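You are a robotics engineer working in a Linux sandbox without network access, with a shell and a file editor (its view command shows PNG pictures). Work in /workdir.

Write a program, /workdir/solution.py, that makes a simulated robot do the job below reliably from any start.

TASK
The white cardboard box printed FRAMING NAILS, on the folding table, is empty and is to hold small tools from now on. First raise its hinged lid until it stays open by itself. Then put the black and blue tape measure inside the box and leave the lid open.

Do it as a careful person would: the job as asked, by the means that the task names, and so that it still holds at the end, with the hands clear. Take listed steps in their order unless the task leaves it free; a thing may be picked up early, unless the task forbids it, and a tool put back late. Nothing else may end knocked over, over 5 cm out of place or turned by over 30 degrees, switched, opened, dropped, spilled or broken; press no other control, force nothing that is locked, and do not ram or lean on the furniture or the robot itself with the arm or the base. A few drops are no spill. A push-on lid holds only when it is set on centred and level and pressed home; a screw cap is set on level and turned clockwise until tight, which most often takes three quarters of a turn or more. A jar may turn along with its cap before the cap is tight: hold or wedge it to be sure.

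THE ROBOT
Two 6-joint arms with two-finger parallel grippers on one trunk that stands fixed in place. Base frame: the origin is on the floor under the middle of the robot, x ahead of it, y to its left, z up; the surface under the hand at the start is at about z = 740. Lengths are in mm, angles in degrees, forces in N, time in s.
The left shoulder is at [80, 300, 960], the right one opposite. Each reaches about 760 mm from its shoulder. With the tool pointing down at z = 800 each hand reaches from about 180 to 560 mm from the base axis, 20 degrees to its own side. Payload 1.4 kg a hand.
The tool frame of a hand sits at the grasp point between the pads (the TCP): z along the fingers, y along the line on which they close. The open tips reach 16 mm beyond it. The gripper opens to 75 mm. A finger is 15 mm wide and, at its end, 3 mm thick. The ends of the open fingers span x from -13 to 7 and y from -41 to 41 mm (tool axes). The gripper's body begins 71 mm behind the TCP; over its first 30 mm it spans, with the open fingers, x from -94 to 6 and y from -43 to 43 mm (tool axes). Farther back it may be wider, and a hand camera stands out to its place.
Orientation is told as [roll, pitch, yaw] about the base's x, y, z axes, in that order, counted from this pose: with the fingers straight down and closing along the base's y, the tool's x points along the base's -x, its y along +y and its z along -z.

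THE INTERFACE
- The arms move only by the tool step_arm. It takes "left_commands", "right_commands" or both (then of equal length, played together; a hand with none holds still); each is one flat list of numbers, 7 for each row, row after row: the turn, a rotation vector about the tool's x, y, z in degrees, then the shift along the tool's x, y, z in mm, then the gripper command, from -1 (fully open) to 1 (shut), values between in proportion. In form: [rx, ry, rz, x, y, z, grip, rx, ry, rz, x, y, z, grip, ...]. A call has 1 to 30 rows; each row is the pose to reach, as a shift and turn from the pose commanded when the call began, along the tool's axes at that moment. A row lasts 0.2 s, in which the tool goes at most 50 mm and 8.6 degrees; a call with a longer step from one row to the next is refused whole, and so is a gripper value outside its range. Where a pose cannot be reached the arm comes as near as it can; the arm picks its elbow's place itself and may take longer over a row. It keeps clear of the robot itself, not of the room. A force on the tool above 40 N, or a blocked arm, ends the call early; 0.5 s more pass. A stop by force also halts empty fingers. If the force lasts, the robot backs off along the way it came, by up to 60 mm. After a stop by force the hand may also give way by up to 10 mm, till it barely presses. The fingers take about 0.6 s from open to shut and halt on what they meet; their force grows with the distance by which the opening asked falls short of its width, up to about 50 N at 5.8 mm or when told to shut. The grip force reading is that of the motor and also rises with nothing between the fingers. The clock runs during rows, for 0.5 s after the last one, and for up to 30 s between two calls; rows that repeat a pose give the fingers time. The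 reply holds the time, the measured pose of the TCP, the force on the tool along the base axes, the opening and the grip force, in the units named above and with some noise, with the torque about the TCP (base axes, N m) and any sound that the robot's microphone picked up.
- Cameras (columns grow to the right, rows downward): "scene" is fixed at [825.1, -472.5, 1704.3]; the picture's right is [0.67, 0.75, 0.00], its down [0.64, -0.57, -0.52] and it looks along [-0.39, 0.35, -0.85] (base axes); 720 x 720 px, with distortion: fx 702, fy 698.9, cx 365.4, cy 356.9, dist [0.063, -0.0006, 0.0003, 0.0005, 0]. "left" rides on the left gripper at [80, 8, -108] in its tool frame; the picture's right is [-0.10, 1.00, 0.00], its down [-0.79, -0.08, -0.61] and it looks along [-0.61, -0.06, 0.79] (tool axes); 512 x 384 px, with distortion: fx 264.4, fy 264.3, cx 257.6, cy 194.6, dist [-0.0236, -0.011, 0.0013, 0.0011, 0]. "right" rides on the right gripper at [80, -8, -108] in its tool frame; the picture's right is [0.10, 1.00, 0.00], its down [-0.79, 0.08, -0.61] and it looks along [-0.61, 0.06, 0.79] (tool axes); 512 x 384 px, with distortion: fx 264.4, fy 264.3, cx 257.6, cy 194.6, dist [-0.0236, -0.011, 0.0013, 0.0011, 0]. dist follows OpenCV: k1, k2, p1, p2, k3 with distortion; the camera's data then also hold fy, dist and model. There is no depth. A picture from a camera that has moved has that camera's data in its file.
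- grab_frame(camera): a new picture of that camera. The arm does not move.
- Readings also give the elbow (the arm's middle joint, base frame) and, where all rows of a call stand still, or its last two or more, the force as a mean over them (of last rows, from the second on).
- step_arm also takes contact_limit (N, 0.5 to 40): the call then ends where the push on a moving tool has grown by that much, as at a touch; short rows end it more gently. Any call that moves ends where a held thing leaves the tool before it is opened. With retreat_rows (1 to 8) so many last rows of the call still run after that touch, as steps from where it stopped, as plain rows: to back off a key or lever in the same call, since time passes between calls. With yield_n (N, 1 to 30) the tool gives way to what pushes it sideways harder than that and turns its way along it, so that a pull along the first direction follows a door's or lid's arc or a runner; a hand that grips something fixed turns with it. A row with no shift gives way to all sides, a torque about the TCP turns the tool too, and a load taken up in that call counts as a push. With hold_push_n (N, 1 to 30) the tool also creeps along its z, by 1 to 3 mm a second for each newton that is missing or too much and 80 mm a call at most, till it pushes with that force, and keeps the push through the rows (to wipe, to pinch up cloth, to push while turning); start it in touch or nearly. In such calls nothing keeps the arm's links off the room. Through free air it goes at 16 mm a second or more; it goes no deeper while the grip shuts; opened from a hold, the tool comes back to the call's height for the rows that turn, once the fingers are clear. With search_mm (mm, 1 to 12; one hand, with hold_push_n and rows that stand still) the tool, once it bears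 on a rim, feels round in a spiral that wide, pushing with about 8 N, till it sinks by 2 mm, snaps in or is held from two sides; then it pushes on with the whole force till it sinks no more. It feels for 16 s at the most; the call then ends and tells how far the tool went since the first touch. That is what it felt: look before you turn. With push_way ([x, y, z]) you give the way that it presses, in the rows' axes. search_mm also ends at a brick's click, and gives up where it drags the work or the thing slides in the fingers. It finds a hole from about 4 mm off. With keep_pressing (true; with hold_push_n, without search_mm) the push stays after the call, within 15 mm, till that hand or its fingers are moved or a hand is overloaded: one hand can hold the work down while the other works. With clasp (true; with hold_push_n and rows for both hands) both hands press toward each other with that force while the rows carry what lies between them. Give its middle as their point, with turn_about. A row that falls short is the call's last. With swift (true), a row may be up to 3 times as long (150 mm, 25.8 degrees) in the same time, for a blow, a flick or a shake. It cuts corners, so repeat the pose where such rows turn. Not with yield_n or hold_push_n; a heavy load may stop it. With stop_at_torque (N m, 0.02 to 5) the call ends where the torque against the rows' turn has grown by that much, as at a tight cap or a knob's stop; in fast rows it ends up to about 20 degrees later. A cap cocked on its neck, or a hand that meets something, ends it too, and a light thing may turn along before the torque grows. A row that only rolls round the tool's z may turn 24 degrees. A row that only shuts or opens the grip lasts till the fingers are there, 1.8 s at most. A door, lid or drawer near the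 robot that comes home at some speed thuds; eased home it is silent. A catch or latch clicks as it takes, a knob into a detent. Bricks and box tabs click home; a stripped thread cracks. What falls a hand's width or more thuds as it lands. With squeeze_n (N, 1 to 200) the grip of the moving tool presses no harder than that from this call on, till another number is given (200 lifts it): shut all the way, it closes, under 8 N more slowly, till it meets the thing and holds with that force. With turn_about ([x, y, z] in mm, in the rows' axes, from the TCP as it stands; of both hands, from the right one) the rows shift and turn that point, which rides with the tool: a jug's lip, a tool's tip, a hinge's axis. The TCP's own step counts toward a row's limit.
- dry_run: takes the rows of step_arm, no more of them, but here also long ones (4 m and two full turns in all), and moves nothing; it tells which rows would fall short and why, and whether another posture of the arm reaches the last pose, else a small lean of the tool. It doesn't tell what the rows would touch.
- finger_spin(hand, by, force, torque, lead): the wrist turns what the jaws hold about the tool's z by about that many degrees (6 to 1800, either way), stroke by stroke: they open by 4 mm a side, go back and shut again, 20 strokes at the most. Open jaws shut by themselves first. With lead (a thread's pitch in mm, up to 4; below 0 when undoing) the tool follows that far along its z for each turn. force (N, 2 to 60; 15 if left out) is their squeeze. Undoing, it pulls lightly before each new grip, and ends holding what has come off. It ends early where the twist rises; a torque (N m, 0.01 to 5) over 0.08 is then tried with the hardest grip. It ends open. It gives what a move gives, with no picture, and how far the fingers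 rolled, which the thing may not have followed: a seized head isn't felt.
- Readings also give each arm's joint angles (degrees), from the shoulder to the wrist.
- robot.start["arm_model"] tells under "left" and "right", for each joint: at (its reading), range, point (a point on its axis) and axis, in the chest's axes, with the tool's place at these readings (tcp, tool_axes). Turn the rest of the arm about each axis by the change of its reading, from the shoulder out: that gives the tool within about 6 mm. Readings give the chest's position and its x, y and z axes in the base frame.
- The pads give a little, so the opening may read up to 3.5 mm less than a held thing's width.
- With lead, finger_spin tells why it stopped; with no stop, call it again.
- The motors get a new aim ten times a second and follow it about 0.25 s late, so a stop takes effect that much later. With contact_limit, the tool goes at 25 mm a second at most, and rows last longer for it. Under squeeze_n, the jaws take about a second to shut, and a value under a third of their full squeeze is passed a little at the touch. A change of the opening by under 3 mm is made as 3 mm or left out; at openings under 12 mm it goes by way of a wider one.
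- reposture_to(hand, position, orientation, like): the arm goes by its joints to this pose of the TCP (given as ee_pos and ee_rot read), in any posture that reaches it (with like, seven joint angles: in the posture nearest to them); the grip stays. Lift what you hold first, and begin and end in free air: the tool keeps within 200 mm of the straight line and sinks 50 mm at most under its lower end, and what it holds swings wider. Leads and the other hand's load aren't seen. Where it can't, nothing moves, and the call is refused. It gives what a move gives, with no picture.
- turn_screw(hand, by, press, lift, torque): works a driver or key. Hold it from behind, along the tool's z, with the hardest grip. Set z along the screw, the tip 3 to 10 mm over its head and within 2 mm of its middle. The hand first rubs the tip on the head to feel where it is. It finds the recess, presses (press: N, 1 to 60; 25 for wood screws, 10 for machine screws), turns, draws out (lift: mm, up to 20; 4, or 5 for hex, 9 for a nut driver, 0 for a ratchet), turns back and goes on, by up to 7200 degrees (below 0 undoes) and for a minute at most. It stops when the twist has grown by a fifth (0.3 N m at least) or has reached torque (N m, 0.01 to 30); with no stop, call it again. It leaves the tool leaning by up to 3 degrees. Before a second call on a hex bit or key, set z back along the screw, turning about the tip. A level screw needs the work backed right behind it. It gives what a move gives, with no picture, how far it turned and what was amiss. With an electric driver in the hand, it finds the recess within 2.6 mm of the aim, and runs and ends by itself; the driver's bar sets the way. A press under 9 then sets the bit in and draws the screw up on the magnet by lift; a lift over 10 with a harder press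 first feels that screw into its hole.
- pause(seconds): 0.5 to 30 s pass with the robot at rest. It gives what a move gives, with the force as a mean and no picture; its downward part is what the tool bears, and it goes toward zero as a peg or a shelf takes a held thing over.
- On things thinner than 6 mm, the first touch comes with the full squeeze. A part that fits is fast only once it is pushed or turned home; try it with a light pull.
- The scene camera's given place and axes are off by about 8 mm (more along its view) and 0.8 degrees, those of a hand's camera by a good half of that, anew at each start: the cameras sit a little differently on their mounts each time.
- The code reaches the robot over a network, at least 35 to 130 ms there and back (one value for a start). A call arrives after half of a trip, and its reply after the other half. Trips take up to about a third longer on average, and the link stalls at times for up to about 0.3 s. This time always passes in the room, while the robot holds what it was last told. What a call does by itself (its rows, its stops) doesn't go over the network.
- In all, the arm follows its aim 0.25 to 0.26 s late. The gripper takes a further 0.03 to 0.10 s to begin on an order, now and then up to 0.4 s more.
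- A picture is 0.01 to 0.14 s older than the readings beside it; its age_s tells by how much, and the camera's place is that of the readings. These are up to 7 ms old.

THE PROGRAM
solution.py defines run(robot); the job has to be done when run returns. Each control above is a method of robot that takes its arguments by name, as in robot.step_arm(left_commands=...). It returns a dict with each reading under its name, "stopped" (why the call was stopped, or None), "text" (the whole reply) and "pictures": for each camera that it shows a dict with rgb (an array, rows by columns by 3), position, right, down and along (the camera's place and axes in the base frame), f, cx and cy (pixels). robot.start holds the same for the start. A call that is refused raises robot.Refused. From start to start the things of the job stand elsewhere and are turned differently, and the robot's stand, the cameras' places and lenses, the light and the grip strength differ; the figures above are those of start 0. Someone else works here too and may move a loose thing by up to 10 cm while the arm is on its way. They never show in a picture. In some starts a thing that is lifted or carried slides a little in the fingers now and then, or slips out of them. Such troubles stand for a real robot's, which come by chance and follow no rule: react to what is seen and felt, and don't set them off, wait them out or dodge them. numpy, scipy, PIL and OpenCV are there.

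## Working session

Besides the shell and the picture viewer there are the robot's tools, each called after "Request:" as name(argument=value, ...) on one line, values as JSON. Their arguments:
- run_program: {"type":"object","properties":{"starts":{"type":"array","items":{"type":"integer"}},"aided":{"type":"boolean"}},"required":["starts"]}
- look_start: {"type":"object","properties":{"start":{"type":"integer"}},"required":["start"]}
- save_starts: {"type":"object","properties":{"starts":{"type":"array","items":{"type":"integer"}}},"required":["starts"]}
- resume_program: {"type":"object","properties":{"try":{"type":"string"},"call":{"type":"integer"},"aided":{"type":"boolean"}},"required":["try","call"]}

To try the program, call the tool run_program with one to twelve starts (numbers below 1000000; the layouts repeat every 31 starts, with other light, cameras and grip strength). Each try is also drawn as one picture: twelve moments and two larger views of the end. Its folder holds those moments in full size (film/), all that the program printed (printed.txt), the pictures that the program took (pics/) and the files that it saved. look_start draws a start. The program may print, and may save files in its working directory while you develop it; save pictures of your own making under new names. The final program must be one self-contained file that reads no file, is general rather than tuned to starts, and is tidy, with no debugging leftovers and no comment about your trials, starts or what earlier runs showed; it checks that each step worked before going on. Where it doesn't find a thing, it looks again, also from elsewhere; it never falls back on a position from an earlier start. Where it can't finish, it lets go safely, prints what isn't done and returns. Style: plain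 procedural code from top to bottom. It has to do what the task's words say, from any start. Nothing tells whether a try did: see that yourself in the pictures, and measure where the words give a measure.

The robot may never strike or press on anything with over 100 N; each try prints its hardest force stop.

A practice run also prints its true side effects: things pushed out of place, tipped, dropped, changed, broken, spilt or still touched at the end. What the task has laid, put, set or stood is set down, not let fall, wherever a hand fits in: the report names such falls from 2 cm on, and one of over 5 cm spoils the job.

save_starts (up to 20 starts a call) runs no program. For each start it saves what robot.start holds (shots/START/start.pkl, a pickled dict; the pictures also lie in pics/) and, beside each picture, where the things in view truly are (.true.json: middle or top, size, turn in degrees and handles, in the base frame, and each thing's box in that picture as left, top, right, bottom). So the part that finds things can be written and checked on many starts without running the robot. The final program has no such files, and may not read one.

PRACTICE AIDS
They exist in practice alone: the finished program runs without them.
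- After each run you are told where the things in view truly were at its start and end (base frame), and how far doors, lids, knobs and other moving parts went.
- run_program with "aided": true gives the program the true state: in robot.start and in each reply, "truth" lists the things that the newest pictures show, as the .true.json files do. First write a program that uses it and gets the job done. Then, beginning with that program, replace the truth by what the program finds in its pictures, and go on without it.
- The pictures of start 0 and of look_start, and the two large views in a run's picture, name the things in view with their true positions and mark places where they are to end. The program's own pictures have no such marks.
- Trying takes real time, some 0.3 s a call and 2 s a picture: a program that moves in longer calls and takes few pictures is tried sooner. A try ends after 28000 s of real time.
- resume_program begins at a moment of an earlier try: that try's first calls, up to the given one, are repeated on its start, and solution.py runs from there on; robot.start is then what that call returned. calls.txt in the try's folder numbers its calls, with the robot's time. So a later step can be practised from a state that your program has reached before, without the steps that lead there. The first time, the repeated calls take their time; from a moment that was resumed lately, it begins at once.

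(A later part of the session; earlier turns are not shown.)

```bash
cd /workdir/dev; cat src/c_tape.py; sed -n 1,200p src/d_plan.py
```

```text
# ---------------------------------------------------------------- finding the tape measure

# The tape measure's frame sits in its middle: x toward the button's end, y through it, z up from its flat foot.
TAPE_HALF = np.array([35.0, 15.0, 34.0])
STANCES = [(np.eye(3), TAPE_HALF[2]), (turn(X, 90), TAPE_HALF[1]), (turn(X, -90), TAPE_HALF[1])]


def round_about_y(radius, degrees, y=0.0):
    return turn(-Y, degrees) @ [radius, y, 0]


CASE_PROFILE = np.vstack([round_about_y(34.5, np.arange(0, 181, 15)),
                          [[-34.5, 0, -11], [-34.5, 0, -22], [-34.5, 0, -32], [-33, 0, -34], [-16, 0, -34], [0, 0, -34],
                           [16, 0, -34], [33, 0, -34], [34.5, 0, -32], [34.5, 0, -22], [34.5, 0, -11], [34.5, 0, 0]]])
CASE_NORMALS = np.cross(Y, np.gradient(CASE_PROFILE, axis=0))


def tape_spots():
    """Spots on the tape measure, the ways they face, the areas they stand for and whether they are blue."""
    spots = [(round_about_y(37.5, 52 + a, y), round_about_y(1, 52 + 5 * a), 70, True) for a in (-9, 0, 9) for y in (-4, 4)]
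    spots += [(round_about_y(21, a, -15), -Y, 100, True) for a in range(0, 360, 30)]
    spots += [(round_about_y(r, a, 15), Y, 90, True) for r in (16, 22) for a in (-30, 0, 30, 150, 180, 210)]
    for side in (1, -1):
        spots += [(round_about_y(34.5, a, 8 * side), round_about_y(1, a), 170, False) for a in (-20, 0, 20, *range(85, 210, 20))]
        spots += [(round_about_y(31, a, 14 * side), side * Y, 100, False) for a in (0, 30, 90, 135, 180, 210, 330)]
        spots += [(round_about_y(38, a, 14 * side), side * Y, 300, False) for a in (225, 315)]
    return [np.array(column) for column in zip(*spots)]


SPOTS, SPOT_NORMALS, SPOT_AREAS, SPOT_BLUE = tape_spots()
# The edges of the blue discs on its sides, which stand out a little and show when it is seen edge-on.
RIMS = np.vstack([round_about_y(25, np.arange(-40, 221, 20), y) for y in (-17, 17)])


def against_table(picture):
    """The picture's red, green and blue as shares of those of the lit table."""
    rgb = cv2.GaussianBlur(picture['rgb'].astype(np.float32), (0, 0), 0.7)
    spots = project(picture, grid(range(150, 800, 10), range(-500, 500, 10), [TABLE]))
    colours = rgb[tuple(spots[in_picture(picture, spots)].astype(int).T[::-1])]
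    colours = colours if len(colours) > 100 else rgb.reshape(-1, 3)
    return np.moveaxis(rgb / colours[colours[:, 1] >= np.percentile(colours[:, 1], 70)].mean(0), -1, 0)


def tape_cues(picture):
    """For each pixel how light it is, how blue, and how much it looks like a thin blue line."""
    red, green, blue = against_table(picture) + 0.03
    excess = (blue - np.maximum(red, green)) / (blue + 0.08)
    line = np.minimum(cv2.morphologyEx(excess, cv2.MORPH_TOPHAT, np.ones((11, 11))) / 0.18, excess / 0.13)
    return np.log(red), np.clip((excess - 0.1) / 0.2, 0, 1), np.clip(line, 0, 1)


def tape_match(picture, cues, places, axes, gap):
    """For each pose of the tape measure the evidence of its outline, its blue and its black, and the most there could be."""
    light, blue, line = cues
    view = np.einsum('ni,nij->nj', picture['position'] - places, axes)
    distance = np.linalg.norm(view, axis=1, keepdims=True)
    pixel = distance / picture['f']
    near_side = np.where(view[:, 1:2] > 0, 1, -1)
    outline = CASE_PROFILE - (near_side * np.sign(view @ CASE_NORMALS.T) * 14.7)[..., None] * Y
    corners = project(picture, places[:, None] + outline @ inverse(axes))
    edges = np.diff(corners, axis=1)
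    lengths = np.linalg.norm(edges, axis=-1) + 1e-6
    outward = edges[..., ::-1] * [1, -1] * (near_side * gap / pixel / lengths)[..., None]
    middles = corners[:, :-1] + edges / 2
    contrast = np.clip(sample(light, middles + outward) - sample(light, middles - outward), 0, 0.5) / 0.5
    spots = project(picture, places[:, None] + SPOTS @ inverse(axes))
    areas = np.maximum(view @ SPOT_NORMALS.T / distance, 0) * SPOT_AREAS
    blueness = sample(blue, spots)
    blackness = np.clip(-0.45 - sample(light, spots), 0, 0.4) / 0.4 * (1 - blueness)
    edge_on = np.clip(1.5 - 5 * np.abs(view[:, 1:2]) / distance, 0, 1) * np.clip(2 - pixel, 0, 1)
    rims = edge_on * np.clip(view @ (RIMS * [1, 0, 1]).T / distance / 25 + 0.3, 0, 1) / 18
    line = cv2.dilate(line, np.ones((2 * int(0.5 * gap / pixel.mean()) + 1,) * 2))
    weights = [lengths * pixel / 230, np.c_[areas * SPOT_BLUE / 1000, rims], areas * ~SPOT_BLUE / 2500]
    seen = [contrast * in_picture(picture, middles, 6),
            np.c_[blueness, sample(line, project(picture, places[:, None] + RIMS @ inverse(axes)))], blackness]
    return (np.stack([(w * s).sum(1) for w, s in zip(weights, seen)], 1), np.stack([w.sum(1) for w in weights], 1))


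def find_tape(picture, near, span, ground=TABLE, ruled_out=(), expected=None):
    """The pose of the tape measure within span of a point, or None; a pose like the expected one needs less evidence."""
    cues = light, blue, _ = tape_cues(picture)
    steps = np.arange(-span, span + 1, 4.0)
    plane = np.stack([*np.meshgrid(near[0] + steps, near[1] + steps), np.full((len(steps),) * 2, ground + 35)], -1)
    pixels = project(picture, plane)
    dark_near, blue_near = (cv2.GaussianBlur(sample(part, pixels), (0, 0), 5) for part in (np.clip(-0.6 - light, 0, 0.4), blue))
    likely = dark_near * np.minimum(blue_near, 0.3 - 0.3 * blue_near)
    peaks = np.argwhere((likely == cv2.dilate(likely, np.ones((15, 15)))) & (likely > 0.001))
    peaks = sorted(peaks, key=lambda peak: -likely[tuple(peak)])[:8]
    best = (0.55, None)
    sight = picture['position'] - near
    give = np.clip(1.5 * np.linalg.norm(sight[:2]) / sight[2], 1, 3) if sight[2] < 320 else 0
    for stance, height in STANCES if peaks else ():
        tries = np.array([[*plane[row, column, :2], 0, 0] for row, column in peaks])
        for shifts, turns, nearer, gap in (
                (range(-42, 43, 7), range(0, 360, 20), (-14, 0, 14, 28), 5), ((-3.5, 0, 3.5), (-10, -5, 0, 5, 10), (-7, 0, 7), 3),
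                ((-1.5, 0, 1.5), (-3, 0, 3), (-4, 0, 4), 2), ((-0.7, 0, 0.7), (-1.5, 0, 1.5), (-2, 0, 2), 1.6)):
            tries = (tries[:, None] + grid(shifts, shifts, turns, nearer if give else [0])).reshape(-1, 4)
            places, axes = np.c_[tries[:, :2], np.full(len(tries), ground + height)], turn(Z, tries[:, 2]) @ stance
            sight = picture['position'] - places
            places += sight * give * tries[:, 3:] / np.linalg.norm(sight, axis=1, keepdims=True)
            found, possible = tape_match(picture, cues, places, axes, gap)
            scores = (found - possible * [0.25, 0.3, 0.6]).sum(1) - 8 * np.maximum(0.03 - found[:, 1], 0)
            scores -= (tries[:, 3] / 85) ** 2
            for spot in ruled_out:
                scores -= 9 * (np.linalg.norm((places - spot)[:, :2], axis=1) < 45)
            if expected:
                alike = np.abs(axes[..., 1] @ expected['axes'][:, 1]) > 0.94
                scores += 0.15 * alike * (np.linalg.norm(places - expected['at'], axis=1) < 50)
            tries = tries[np.argsort(-scores)[:60 if gap > 3 else 10]]
        k = scores.argmax()
        if scores[k] > best[0]:
            best = scores[k], {'at': places[k], 'axes': axes[k], 'dbg': (scores[k], *found[k] / possible[k])}
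    return best[1]

# ---------------------------------------------------------------- the arms

DOWN = np.diag([-1.0, 1.0, -1.0])
SHOULDERS = {'left': np.array([60.0, 300.0, 960.0]), 'right': np.array([60.0, -300.0, 960.0])}
SHOULDER_OFFSET, UPPER_ARM, FOREARM, WRIST_LINK, FOREARM_CRANK = 20.0, 264.0, 252.3, 73.8, 13.8
WRIST_CENTRE = np.array([-43.2, 0.0, -166.8])
JOINT_LOW = np.array([-140, -88, 2, -88, -88, -118])
JOINT_HIGH = np.array([140, 118, 175, 88, 88, 118])
JOINT_FRICTION = np.array([0.15, 0.45, 0.3, 0.35, 0.27, 0.25])
FULL_OPENING = 75.0
FINGERTIP = np.array([0.0, 0.0, 16.0])

# Balls (x, y, z, radius) that cover the hand, in the tool frame; a finger's y counts from its pad.
FINGER_BALLS = np.array([[-2, 1, 10, 7], [-7, 2, -2, 11], [-6, 6, -19, 12], [-25, 3, -17, 10], [-9, 12, -40, 16],
                         [-38, 10, -39, 14], [-9, 16, -56, 16], [-45, 16, -57, 16], [-78, 16, -55, 16]], float)
BODY_BALLS = np.array([[-17, 26, -78, 23], [-17, -26, -78, 23], [-70, 26, -78, 25], [-70, -26, -78, 25],
                       [-43, 0, -105, 33], [-43, 0, -140, 32], [-43, 0, -170, 34],
                       [5, 0, -118, 10], [25, 0, -118, 10], [45, 0, -118, 10], [65, 0, -119, 11], [92, 0, -121, 23]], float)
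HELD_BALL = [0, 0, 8, 48]
FINGER_COUNT = 2 * len(FINGER_BALLS)
CAMERA_BALLS = slice(FINGER_COUNT + 8, FINGER_COUNT + len(BODY_BALLS))
WRIST_BALLS = slice(FINGER_COUNT + len(BODY_BALLS), FINGER_COUNT + len(BODY_BALLS) + 5)


def other_hand(hand):
    return HANDS[1 - HANDS.index(hand)]


def joints_for(hand, position, axes):
    """Joint angles for tool poses, and how many degrees of room the tightest joint has left."""
    wrist = position + axes @ WRIST_CENTRE - SHOULDERS[hand]
    swing = np.arctan2(wrist[..., 1], wrist[..., 0])
    local = inverse(turn(Z, np.degrees(swing))) @ axes
    side = np.arcsin(np.clip(local[..., 1, 2], -1, 1))
    pitch = np.arctan2(local[..., 0, 2], local[..., 2, 2]) % (2 * np.pi)
    roll = np.arctan2(local[..., 1, 0], local[..., 1, 1])
    out = np.hypot(wrist[..., 0], wrist[..., 1]) - SHOULDER_OFFSET - WRIST_LINK * np.sin(pitch)
    up = wrist[..., 2] - WRIST_LINK * np.cos(pitch)
    bend = np.arccos(np.clip((out ** 2 + up ** 2 - UPPER_ARM ** 2 - FOREARM ** 2) / (2 * UPPER_ARM * FOREARM), -1, 1))
    lean = np.arctan2(out, up) - np.arctan2(FOREARM * np.sin(bend), UPPER_ARM + FOREARM * np.cos(bend))
    joints = np.degrees(np.stack([swing, lean, bend, pitch - lean - bend, side, roll], -1))
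    joints += [0, 0, FOREARM_CRANK, -FOREARM_CRANK, 0, 0]
    stretch_left = (UPPER_ARM + FOREARM - np.hypot(out, up)) / 2
    return joints, np.minimum(np.minimum(joints - JOINT_LOW, JOINT_HIGH - joints).min(-1), stretch_left)


def arm_frames(hand, joints):
    """The tool's pose at the joint angles, and the centres of balls that cover the arm behind the hand."""
    swing = turn(Z, joints[..., 0])
    pitches = np.cumsum(joints[..., 1:4], -1) - [0, FOREARM_CRANK, 0]
    upper, fore, link = (swing @ turn(Y, pitches[..., k]) for k in range(3))
    shoulder = SHOULDERS[hand] + SHOULDER_OFFSET * swing[..., 0]
    elbow = shoulder + UPPER_ARM * upper[..., 2]
    knuckle = elbow + FOREARM * fore[..., 2]
    wrist = knuckle + WRIST_LINK * link[..., 2]
    axes = link @ turn(-X, joints[..., 4]) @ turn(Z, joints[..., 5])
    centres = [wrist - 62 * link[..., 0], knuckle] + [knuckle + (elbow - knuckle) * k / 5 for k in range(1, 6)]
    return wrist - axes @ WRIST_CENTRE, axes, np.stack(centres, -2)


def arm_balls(hand, joints, opening, held=()):
    """Centres and radii of balls that cover the fingers, the hand, the arm and what is held, in that order."""
    position, axes, arm = arm_frames(hand, joints)
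    finger = FINGER_BALLS + [0, opening / 2, 0, 0]
    tool = np.vstack([finger, finger * [1, -1, 1, 1], BODY_BALLS, np.reshape(held, (-1, 4))])
    centres = position[..., None, :] + tool[:, :3] @ inverse(axes)
    cut = FINGER_COUNT + len(BODY_BALLS)
    return (np.concatenate([centres[..., :cut, :], arm, centres[..., cut:, :]], -2),
            np.r_[tool[:cut, 3], 38, 48, np.full(5, 44), tool[cut:, 3]])


# ---------------------------------------------------------------- what is in the way

def block(middle, half, axes=np.eye(3), rounding=0.0):
    return np.asarray(middle, float), axes, np.asarray(half, float), rounding


LOW_CLUTTER, BLACK_CLUTTER, BLUE_CLUTTER = 30.0, 205.0, 260.0
CELL_SIZE = 15
CELLS = grid(range(100, 1001, CELL_SIZE), range(-900, 901, CELL_SIZE), [TABLE]).reshape(61, 121, 3)
STAND = [block([0, 0, 826], [158, 440, 29]), block([0, 0, 1200], [0, 0, 400], rounding=35), block([0, 0, 420], [70, 70, 420]),
         *(block(shoulder - 55 * Z, [0, 0, 55], rounding=58) for shoulder in SHOULDERS.values())]


def wall_blocks(box):
    axes, low = box_axes(box), -BOX_HEIGHT / 2
    ends = [block(box['at'] + axes @ [x, BOX_DEPTH / 2, low], [1.5, BOX_DEPTH / 2, -low], axes)
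            for x in (1.5 - BOX_HALF_LENGTH, BOX_HALF_LENGTH - 1.5)]
    return ends + [block(box['at'] + axes @ [0, y, low], [BOX_HALF_LENGTH, 1.5, -low], axes) for y in (1.5, BOX_DEPTH - 1.5)]


def lid_blocks(box):
    axes = lid_axes(box)
    return [block(box['at'] + axes @ [0, reach / 2, 1], [half, reach / 2, 1], axes)
            for half, reach in ((BOX_HALF_LENGTH, BOX_DEPTH), (TAB_HALF_WIDTH, TAB_END))]


def box_blocks(box):
    return wall_blocks(box) + lid_blocks(box) if box else []


def tape_blocks(tape):
    return [block(tape['at'], TAPE_HALF - 10, tape['axes'], 10)] if tape else []


def arm_blocks(world, hand):
    centres, radii = arm_balls(hand, joints_for(hand, *world['pose'][hand])[0], FULL_OPENING)
    coarse = [4, 13, FINGER_COUNT + 4, CAMERA_BALLS.stop - 1, WRIST_BALLS.start, WRIST_BALLS.start + 1, -4, -2]
    return [block(centres[k], [0, 0, 0], rounding=radii[k] + 35) for k in coarse]


def gaps(centres, radii, blocks):
    """How far each ball is from the nearest block."""
    nearest = np.full(centres.shape[:-1], 1e3)
    for middle, axes, half, rounding in blocks:
        outside = np.maximum(np.abs((centres - middle) @ axes) - half, 0)
        nearest = np.minimum(nearest, np.sqrt(np.einsum('...i,...i', outside, outside)) - rounding)
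    return nearest - radii


def clearance(world, hand, centres, radii, blocks):
    """The least gap between an arm and the blocks, the other things on the table, and the rest of the robot."""
    gap = gaps(centres, radii, blocks + STAND + arm_blocks(world, other_hand(hand)))
    cells = np.moveaxis((centres[..., :2] - CELLS[0, 0, :2]) / CELL_SIZE, -1, 0)
    for top, distances in world['tall']:
        aside = map_coordinates(distances, cells, order=1, mode='nearest')
        gap = np.minimum(gap, np.hypot(aside, np.maximum(centres[..., 2] - top, 0)) - radii)
    body = slice(FINGER_COUNT, WRIST_BALLS.stop)
    low = (centres[..., body, 2] - radii[body]).min(-1) - TABLE - LOW_CLUTTER
    between = np.linalg.norm(centres[..., CAMERA_BALLS, None, :] - centres[..., None, WRIST_BALLS, :], axis=-1)
    own = (between - radii[CAMERA_BALLS, None] - radii[WRIST_BALLS]).min((-1, -2))
    return np.minimum(np.minimum(gap.min(-1), low), 3 * own)


def shortfall(value, least, plenty):
    """A cost that is 0 where the value is plenty, 1 where it is just enough, and rises steeply below that."""
    lack = np.maximum(plenty - value, 0) / (plenty - least)
    return lack ** 2 + 120 * np.maximum(lack - 1, 0)


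def plan_way(world, hand, goal, opening):
    """Joint angles along a way from the hand's present pose to the goal that keeps clear, or None."""
    start = joints_for(hand, *world['pose'][hand])[0]
    chance = np.random.default_rng(0)
    scatter = chance.normal(size=(400, 2, 6)) * np.linspace(0, 1, 400)[:, None, None] * [22, 22, 22, 30, 25, 25]
    along = chance.uniform(0, 0.4, (400, 2, 1)) * [[1], [-1]] + [[0], [1]]
    vias = np.clip(start + (goal - start) * along + scatter, JOINT_LOW + [8, 8, 35, 8, 8, 8], JOINT_HIGH - 8)
    corners = np.concatenate([np.tile(start, (400, 1, 1)), vias, np.tile(goal, (400, 1, 1))], 1)
    share = np.linspace(0, 1, 12, endpoint=False)[:, None]
    ways = (corners[:, :-1, None] * (1 - share) + corners[:, 1:, None] * share).reshape(400, -1, 6)
    ways = np.concatenate([ways, corners[:, -1:]], 1)
    centres, radii = arm_balls(hand, ways, opening, HELD_BALL if world['holder'] == hand else ())
    gap = clearance(world, hand, centres, radii, box_blocks(world['box']) + tape_blocks(world['tape']))
    gap = np.minimum(gap, 2 * ((centres[..., 2] - radii).min(-1) - TABLE - LOW_CLUTTER))
    travelled = np.cumsum(np.linalg.norm(np.diff(centres, axis=1, prepend=centres[:, :1]), axis=-1).max(-1), 1)
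    left = travelled[:, -1:] - travelled
    wanted = np.minimum(60, np.minimum(gap[:, :1] + 0.4 * travelled, gap[:, -1:] + 0.4 * left))
    cost = travelled[:, -1] / 400 + (np.maximum(wanted - gap, 0).max(1) / 15) ** 2
    cost += 100 * (gap < np.minimum(wanted - 4, 15)).any(1)
    return ways[cost.argmin()] if cost.min() < 100 else None


# ---------------------------------------------------------------- planning the lid

def shut_finger_skin():
    """Points on the outside of the shut fingers, from their tip."""
    back = np.arange(0, 75, 2.0)
    flare = np.interp(back, [0, 6, 16, 43, 56, 61], [-9, -13, -22, -43, -65, -90])
    half = np.interp(back, [0, 11, 21, 35, 56, 66], [3, 5.5, 7.5, 13, 25, 30])
    return np.array([[x, side * y, -b] for b, f, h in zip(back, flare, half) for side in (1, -1)
                     for x, y in ((6, h), (6, h / 3), ((6 + f) / 2, h), (f, 0.6 * h))])


SKIN = shut_finger_skin()


def depth_under_lid(axes, reach, aside=0.0):
    """How far under the lid the fingertip is when the fingers touch it; axes and reach are the lid's."""
    skin = SKIN @ inverse(axes)
    x, y = np.abs(skin[..., 0] + aside), skin[..., 1] + reach[..., None]
    under = ((x < TAB_HALF_WIDTH) & (y < TAB_END)) | ((x < BOX_HALF_LENGTH) & (y < BOX_DEPTH))
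    return np.where(under, skin[..., 2], -100).max(-1)


def hooking_ways(box):
    """Ways to raise the lid with the shut fingertips under its tab, in the box's frame.

    Gives the tool's axes, its places (outside, under the tab, along the arc, backed off), the lid's
    angle at each place, and a cost that grows where the finger is steep or has little hold.
    """
    heading, tilt, roll = grid(range(-90, 91, 10), range(30, 81, 5), range(-180, 180, 10)).T
    axes = turn(Z, heading - 90) @ turn(-Y, tilt) @ DOWN @ turn(Z, roll)
    skin = SKIN @ inverse(axes)
    first = BOX_DEPTH + 1 - np.where(skin[..., 2] < 45, skin[..., 1], 100).min(-1)

    def reach(angle):
        inward = np.interp(angle, [72, 100], [0, 1]) if box['lid'] < 20 else 1
        return (first - np.interp(angle, [8, 65], [-1, 4])) * (1 - inward) + 145 * inward
```

```bash
cd /workdir/dev; sed -n 200,400p src/d_plan.py; cat src/d_ztall.py
```

```text
    on_lid, start = turn(X, box['lid']).T @ axes, reach(box['lid'])
    depth = depth_under_lid(on_lid, start)
    slope = np.hypot((depth - depth_under_lid(on_lid, start + 8)) / 8,
                     (depth_under_lid(on_lid, start, 6) - depth_under_lid(on_lid, start, -6)) / 12)
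    hold = sum(depth_under_lid(on_lid, start + miss) > -50 for miss in range(1, 15))
    cost = shortfall(-slope, -1.8, -0.5) + shortfall(-depth, -40, -15) + shortfall(hold, 9, 13)
    axes, first, cost = axes[cost <= 3], first[cost <= 3], cost[cost <= 3]
    angles = np.linspace(box['lid'], LID_AIM, int(np.ceil((LID_AIM - box['lid']) / 9)) + 1)
    arc = [np.c_[0 * first, reach(a), -depth_under_lid(turn(X, a).T @ axes, reach(a))] @ turn(X, a).T for a in angles]
    lid = turn(X, box['lid'])
    under = arc[0] - np.interp(box['lid'], [20, 35], [12, 35]) * lid[:, 2] - lid[:, 1]
    back = -axes[:, :, 2] * [1, 1, 0] / np.linalg.norm(axes[:, :2, 2], axis=1, keepdims=True)
    tips = [under + (back * [45, 15, 0] + [0, 20 if box['lid'] < 20 else 45, 0]) @ lid.T, under] + arc + [arc[-1] - 45 * turn(X, LID_AIM)[:, 2]]
    return axes, np.stack(tips, 1) - (axes @ FINGERTIP)[:, None], np.r_[angles[0], angles[0], angles, LID_AIM], cost


def marks_in_view(world, hand, position, axes, box):
    """How well the hand's camera, with the fingers shut, would see the lettering from these poses."""
    camera = world['mount'][hand]
    lid = lid_axes(box)
    points = (box['at'] + MARK_POINTS @ lid.T - position[..., None, :]) @ axes
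    rays = points - camera['position']
    rays /= np.linalg.norm(rays, axis=-1, keepdims=True)
    seen = in_picture(camera, project(camera, points), 30)
    for ball in np.vstack([FINGER_BALLS, FINGER_BALLS * [1, -1, 1, 1], BODY_BALLS[:4]]):
        seen &= np.linalg.norm(np.cross(rays, ball[:3] - camera['position']), axis=-1) > ball[3] + 4
    facing = -np.einsum('...mi,...i->...m', rays, lid[:, 2] @ axes)
    return (seen * np.clip((facing - 0.3) / 0.3, 0, 1)).sum(-1)


def plan_look_at_lid(world, hand, outside, axes):
    """A pose near the start of the hooking from which the hand's camera reads the lettering well."""
    box = world['box']
    up, back, inward, dip = grid((50, 80, 110, 140), (0, 40, 80), (0, 40, 80), (0, 15, 30)).T
    lid = lid_axes(box)
    level = np.cross(axes[:, 2], -Z)
    looks = turn(level / np.linalg.norm(level), dip) @ axes
    places = outside + up[:, None] * Z - back[:, None] * axes[:, 2] - inward[:, None] * lid[:, 1]
    joints, room = joints_for(hand, places, looks)
    cost = 3 * shortfall(marks_in_view(world, hand, places, looks, box), 10, 45) + shortfall(room, 5, 12)
    cost += shortfall(clearance(world, hand, *arm_balls(hand, joints, 0), box_blocks(box) + tape_blocks(world['tape'])), 20, 40)
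    cost += np.linalg.norm(places - outside, axis=1) / 150 + dip / 40
    return cost.min(), (places[cost.argmin()], looks[cost.argmin()])


def plan_lid(world):
    """The hand, the pose to look from and the way of the tool that raise the lid best, or None."""
    box = world['box']
    axes, places, angles, cost = hooking_ways(box)
    tool_axes, tool_places = box_axes(box) @ axes, box['at'] + places @ box_axes(box).T
    plans = []
    for hand in HANDS:
        joints, room = joints_for(hand, tool_places, np.repeat(tool_axes[:, None], len(angles), 1))
        good = np.flatnonzero(room.min(1) > 2)
        centres, radii = arm_balls(hand, joints[good], 0)
        near_box = np.min([gaps(centres[:, k, FINGER_COUNT:], radii[FINGER_COUNT:], box_blocks(dict(box, lid=angle)))
                           for k, angle in enumerate(angles)], (0, 2))
        around = clearance(world, hand, centres, radii, tape_blocks(world['tape'])).min(1)
        total = cost[good] + 2 * shortfall(room[good].min(1), 2, 16) + 4 * shortfall(near_box, 4, 30)
        total += 2 * shortfall(around, 15, 60)
        for k in np.argsort(total)[:8]:
            way = good[k]
            look_cost, look = plan_look_at_lid(world, hand, tool_places[way, 0], tool_axes[way])
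            plans.append({'cost': total[k] + look_cost, 'hand': hand, 'look': look, 'axes': axes[way],
                          'places': places[way], 'angles': angles[:],
                          'dbg': (cost[way], room[way].min(), near_box[k], around[k], look_cost)})
    best = min(plans, key=lambda plan: plan['cost'], default=None)
    return best if best and best['cost'] < 200 else None


# ---------------------------------------------------------------- planning the carry

TILTS, HEADINGS = np.arange(-45, 46, 7.5), np.arange(0, 360, 15.0)
LOOK_BACK, LIFT_OFF, OVER_RIM, LET_GO = 75.0, 45.0, 112.0, 28.0
LID_BERTH, RELAY_COST = 55.0, 3.5


def pointing(heading, tilt, lean=0):
    """The tool's axes with the fingers tilted toward the heading, closing across it, and leaning sideways."""
    return turn(Z, heading) @ turn(X, lean) @ turn(-Y, tilt) @ DOWN


def grip_height(width):
    """How high over its support the tape measure is taken: standing across its thickness, or lying across its height."""
    return 46.0 if width < 50 else 22.0


def grip_on(tape):
    """Where to take the tape measure, the heading to close across, and its width there."""
    standing = abs(tape['axes'][2, 1]) < 0.5
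    across = 1 if standing else 2
    heading = np.degrees(np.arctan2(-tape['axes'][0, across], tape['axes'][1, across]))
    width = 2 * TAPE_HALF[across]
    return tape['at'] + (grip_height(width) - TAPE_HALF[3 - across]) * Z, heading, width


def way_out(axes, inside):
    """The shift of the tool between the grip and free air: straight up in the box, else back along the fingers."""
    return 0 * axes[..., 2] + OVER_RIM * Z if inside else 25 * Z - LOOK_BACK * axes[..., 2]


def reach_costs(world, hand, points, headings, width, inside, taking, leans=0):
    """For each point, heading and tilt, how awkward it is to take the tape measure there or to set it down."""
    axes = pointing(headings[:, None], TILTS, np.reshape(leans, (-1, 1)))
    places = points[:, None, None, None] + way_out(axes, inside)[..., None, :] * [[0], [0], [1]] + [0 * Z, LIFT_OFF * Z, 0 * Z]
    joints, room = joints_for(hand, places, axes[:, :, None])
    cost = 2 * shortfall(room.min(-1), 4, 16) + (TILTS / 40) ** 2
    good = cost < 100
    centres, radii = arm_balls(hand, joints[good], FULL_OPENING if taking else min(width + LET_GO, FULL_OPENING))
    cost[good] += 2 * shortfall(clearance(world, hand, centres, radii, []).min(-1), 12, 55)
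    cost[good] += 4 * shortfall(gaps(centres, radii, box_blocks(world['box'])).min((-1, -2)), -6 if taking else 6, 35)
    cost[good] += (np.maximum(LID_BERTH - gaps(centres, radii, lid_blocks(world['box'])).min((-1, -2)), 0) / 14) ** 2
    if not taking:
        ends = points[:, None, None] + [[1], [-1]] * turn(Z, headings)[:, None, :, 0] * (TAPE_HALF[0] + 3 - width / 2)
        cost += 4 * shortfall(gaps(ends, width / 2, box_blocks(world['box'])).min(-1), 12, 42)[..., None]
    return cost


def places_to_put(world, width, height):
    """Each hand's choices to set the tape measure down, with their costs for each spot, heading and tilt.

    They lie in the open box or, to try again from there with either hand, on a bare spot of the table.
    """
    box, now = world['box'], dict(world, pose=world['parked'])
    opened = with_lid_open(now)
    floor = box_middle(box) + grid(range(-60, 61, 20), range(-24, 25, 12), [BOX_FLOOR - BOX_HEIGHT + height]) @ box_axes(box).T
    table = world['bare'] + height * Z
    put = {hand: reach_costs(opened, hand, floor, HEADINGS, width, True, False) for hand in HANDS}
    then = np.min([(reach_costs(opened, hand, table, HEADINGS, width, False, True) + put[hand].min((0, 1))).min(-1)
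                   for hand in HANDS], 0)
    then = np.minimum(then, np.roll(then, len(HEADINGS) // 2, 1))[..., None] + RELAY_COST
    return ([(hand, True, floor, put[hand]) for hand in HANDS]
            + [(hand, False, table, reach_costs(now, hand, table, HEADINGS, width, False, False) + then)
               for hand in HANDS if len(table)])


def with_lid_open(world):
    return world if lid_is_open(world['box']) else dict(world, box=dict(world['box'], lid=LID_AIM))


def plan_take(world):
    """The hand, and its heading, tilt and lean, with which to take the tape measure so that it gets into the box best."""
    point, across, width = grip_on(world['tape'])
    from_box, now = in_box(world['box'], point), dict(world, pose=world['parked'])
    flips, twists, leans = (grid((0, 180), (0, -12, 12, -24, 24), (0, -15, 15)) if width < 50
                            else grid((0, 180, 90, 270), [0], [0])).T
    headings, doubt = across + flips + twists, (twists / 14) ** 2 + (leans / 10) ** 2 + flips % 180 / 45
    plans = []
    for hand, inside, _, put in places_to_put(world, width, grip_height(width)):
        cost = reach_costs(with_lid_open(now) if inside else now, hand, point[None], headings, width, from_box, True, leans)[0]
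        cost += doubt[:, None] + put.min((0, 1))
        for missed_hand, missed_axes in world['missed']:
            apart = angle_between(pointing(headings[:, None], TILTS, leans[:, None]), missed_axes)
            cost += 4 * (hand == missed_hand) * np.maximum(1 - apart / 40, 0)
        grasp, tilt = np.unravel_index(cost.argmin(), cost.shape)
        plans.append({'cost': cost.min(), 'hand': hand, 'heading': headings[grasp], 'tilt': TILTS[tilt], 'lean': leans[grasp],
                      'inside': inside, 'from_box': from_box, 'width': width})
    return min(plans, key=lambda plan: plan['cost'])


def plan_put(world, take):
    """The cost and the pose of setting the tape measure down as it is held, and whether that is in the box."""
    plans = []
    for hand, inside, spots, cost in places_to_put(world, take['width'], grip_height(take['width'])):
        if hand == take['hand'] and (lid_is_open(world['box']) or not inside):
            cost = cost[..., TILTS == take['tilt']]
            spot, heading, _ = np.unravel_index(cost.argmin(), cost.shape)
            plans.append((cost.min(), (spots[spot], pointing(HEADINGS[heading], take['tilt'])), inside))
    return min(plans, key=lambda plan: plan[0], default=(np.inf, None, False))


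def plan_view(world, spot):
    """A hand and a pose from which its camera looks down on the spot, clear of the fingers, or None."""
    heading, tilt, distance = grid(range(-120, 121, 20), (-15, 0, 15, 30, 45), (240, 280, 320)).T
    axes, plans = pointing(heading, tilt), []
    for hand in HANDS:
        camera = world['mount'][hand]['position']
        places = spot - np.einsum('nij,nj->ni', axes, camera + distance[:, None] * [-0.33, 0, 0.94])
        joints, room = joints_for(hand, places, axes)
        blocks = box_blocks(world['box'])
        gap = clearance(dict(world, pose=world['parked']), hand, *arm_balls(hand, joints, FULL_OPENING), blocks)
        cost = shortfall(room, 4, 16) + shortfall(gap, 20, 50) + shortfall(places[:, 2], TABLE + 120, TABLE + 140)
        cost += 8 * hidden(spot + grid((-30, 30), (-30, 30), (-15,)), (places + axes @ camera)[:, None], blocks).mean(1)
        cost += ((tilt + 15) / 50) ** 2
        cost += np.linalg.norm(places - world['pose'][hand][0], axis=1) / 250 + angle_between(axes, world['pose'][hand][1]) / 90
        plans.append((cost.min(), hand, (places[cost.argmin()], axes[cost.argmin()])))
    cost, hand, pose = min(plans, key=lambda plan: plan[0])
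    return (hand, pose) if cost < 100 else None

# ---------------------------------------------------------------- tall things on the table

def robot_cover(world, picture):
    """The part of the picture that the robot itself, or the box, fills."""
    cover = np.zeros(picture['rgb'].shape[:2], np.uint8)
    solids = STAND + ([block(box_middle(world['box']) - 42 * Z, [125, 90, 45], box_axes(world['box']))] if world['box'] else [])
    rows, columns = cover.shape
    pixels = grid(range(2, rows, 4), range(2, columns, 4))[:, ::-1]
    rays = sight_lines(picture, pixels)
    covered = hidden(picture['position'] + 2000 * rays, picture['position'], solids)
    for hand in HANDS:
        centres, radii = arm_balls(hand, joints_for(hand, *picture['poses'][hand])[0], FULL_OPENING)
        centres = np.vstack([centres, np.linspace(centres[-1], SHOULDERS[hand] - 40 * Z, 7)]) - picture['position']
        radii, ahead = np.r_[radii, np.full(7, 50)], rays @ centres.T
        apart = np.linalg.norm(centres, axis=1)
        covered |= ((apart ** 2 - ahead ** 2 < (radii + 0.012 * apart) ** 2) & (ahead > 0) & (apart > 75)).any(1)
    return cv2.resize(covered.reshape(rows // 4, -1).astype(np.float32), (columns, rows))


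def map_tall_things(world, pictures):
    """For the tall black things and the tall blue ones, their top and how far each cell of the table is from them.

    One stands where the pictures show its colour all the way up from the table.
    """
    columns = CELLS[:, :, None] + np.arange(15, 195, 16)[:, None] * Z
    counts = 0
    for picture in pictures:
        red, green, blue = against_table(picture) + 0.03
        bluish = (blue > 1.1 * red) & (green > 0.3)
        foreign = (blue > 1.1 * red) | (green < 0.22) | ((green < 0.4) & (blue > 0.83 * red))
        pixels = project(picture, columns)
        seen = in_picture(picture, pixels) & (sample(robot_cover(world, picture), pixels) < 0.1)
        counts = counts + np.array([(seen * sample(cv2.GaussianBlur(mask.astype(np.float32), (0, 0), 2), pixels)).sum(-1)
                                    for mask in (bluish, foreign, ~foreign)])
    bluish, filled, free = counts
    known = [box_middle(world['box'])] + ([world['tape']['at']] if world['tape'] else [])
    tall = (filled > 6) & (filled > 2.5 * free) & (CELLS[..., 0] > 280)
    tall &= gaps(CELLS, 0, [block(at, [0, 0, 100]) for at in known]) > 110
    tall = cv2.morphologyEx(tall.astype(np.uint8), cv2.MORPH_OPEN, np.ones((3, 3), np.uint8)) > 0
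    world['dbg'] = (CELLS, filled, free, tall * (1 - 0.6 * (bluish < 0.25 * filled)))
    return [(TABLE + height, np.maximum(CELL_SIZE * cv2.distanceTransform((~cells).astype(np.uint8), cv2.DIST_L2, 5) - 8, 0))
            for height, cells in ((BLACK_CLUTTER, tall), (BLUE_CLUTTER, tall & (bluish > 0.25 * filled))) if cells.any()]


def bare_spots(world, picture):
    """Spots between the arms where the picture shows nothing but table, or where the tape measure stands now."""
    red, green, blue = against_table(picture) + 0.03
    light = cv2.GaussianBlur(np.log(green), (0, 0), 1.5)
    steep = np.hypot(*np.gradient(light)) * picture['f'] / np.linalg.norm(picture['position'] - TABLE_MIDDLE) > 0.03
    odd = steep | (green < 0.35) | (blue > 1.15 * red) | (blue < 0.75 * red) | (robot_cover(world, picture) > 0.1)
    spots = grid(range(280, 561, 35), range(-210, 281, 35), [TABLE])
    patches = spots[:, None] + grid(range(-60, 61, 6), range(-60, 61, 6), [0])
    pixels = project(picture, patches)
    odd = (sample(odd.astype(np.float32), pixels) > 0.5) | ~in_picture(picture, pixels)
    odd |= hidden(patches, picture['position'], box_blocks(world['box']))
    if world['tape']:
        odd &= ~hidden(patches, picture['position'], tape_blocks(world['tape'])) & (gaps(patches, 0, tape_blocks(world['tape'])) > 25)
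    tab = world['box']['at'] + box_axes(world['box']) @ [0, TAB_END + 50, -BOX_HEIGHT]
    apart = gaps(spots, 0, [block(box_middle(world['box']), [BOX_HALF_LENGTH, BOX_DEPTH / 2, 100], box_axes(world['box']))]
                 + ([] if lid_is_open(world['box']) else [block(tab, [0, 0, 0], rounding=60)]))
    cost = odd.mean(1) + (apart < 70)
    order = np.argsort(cost)[:30]
    world['dbg2'] = spots, cost
    return spots[order[cost[order] < 0.08]]
```

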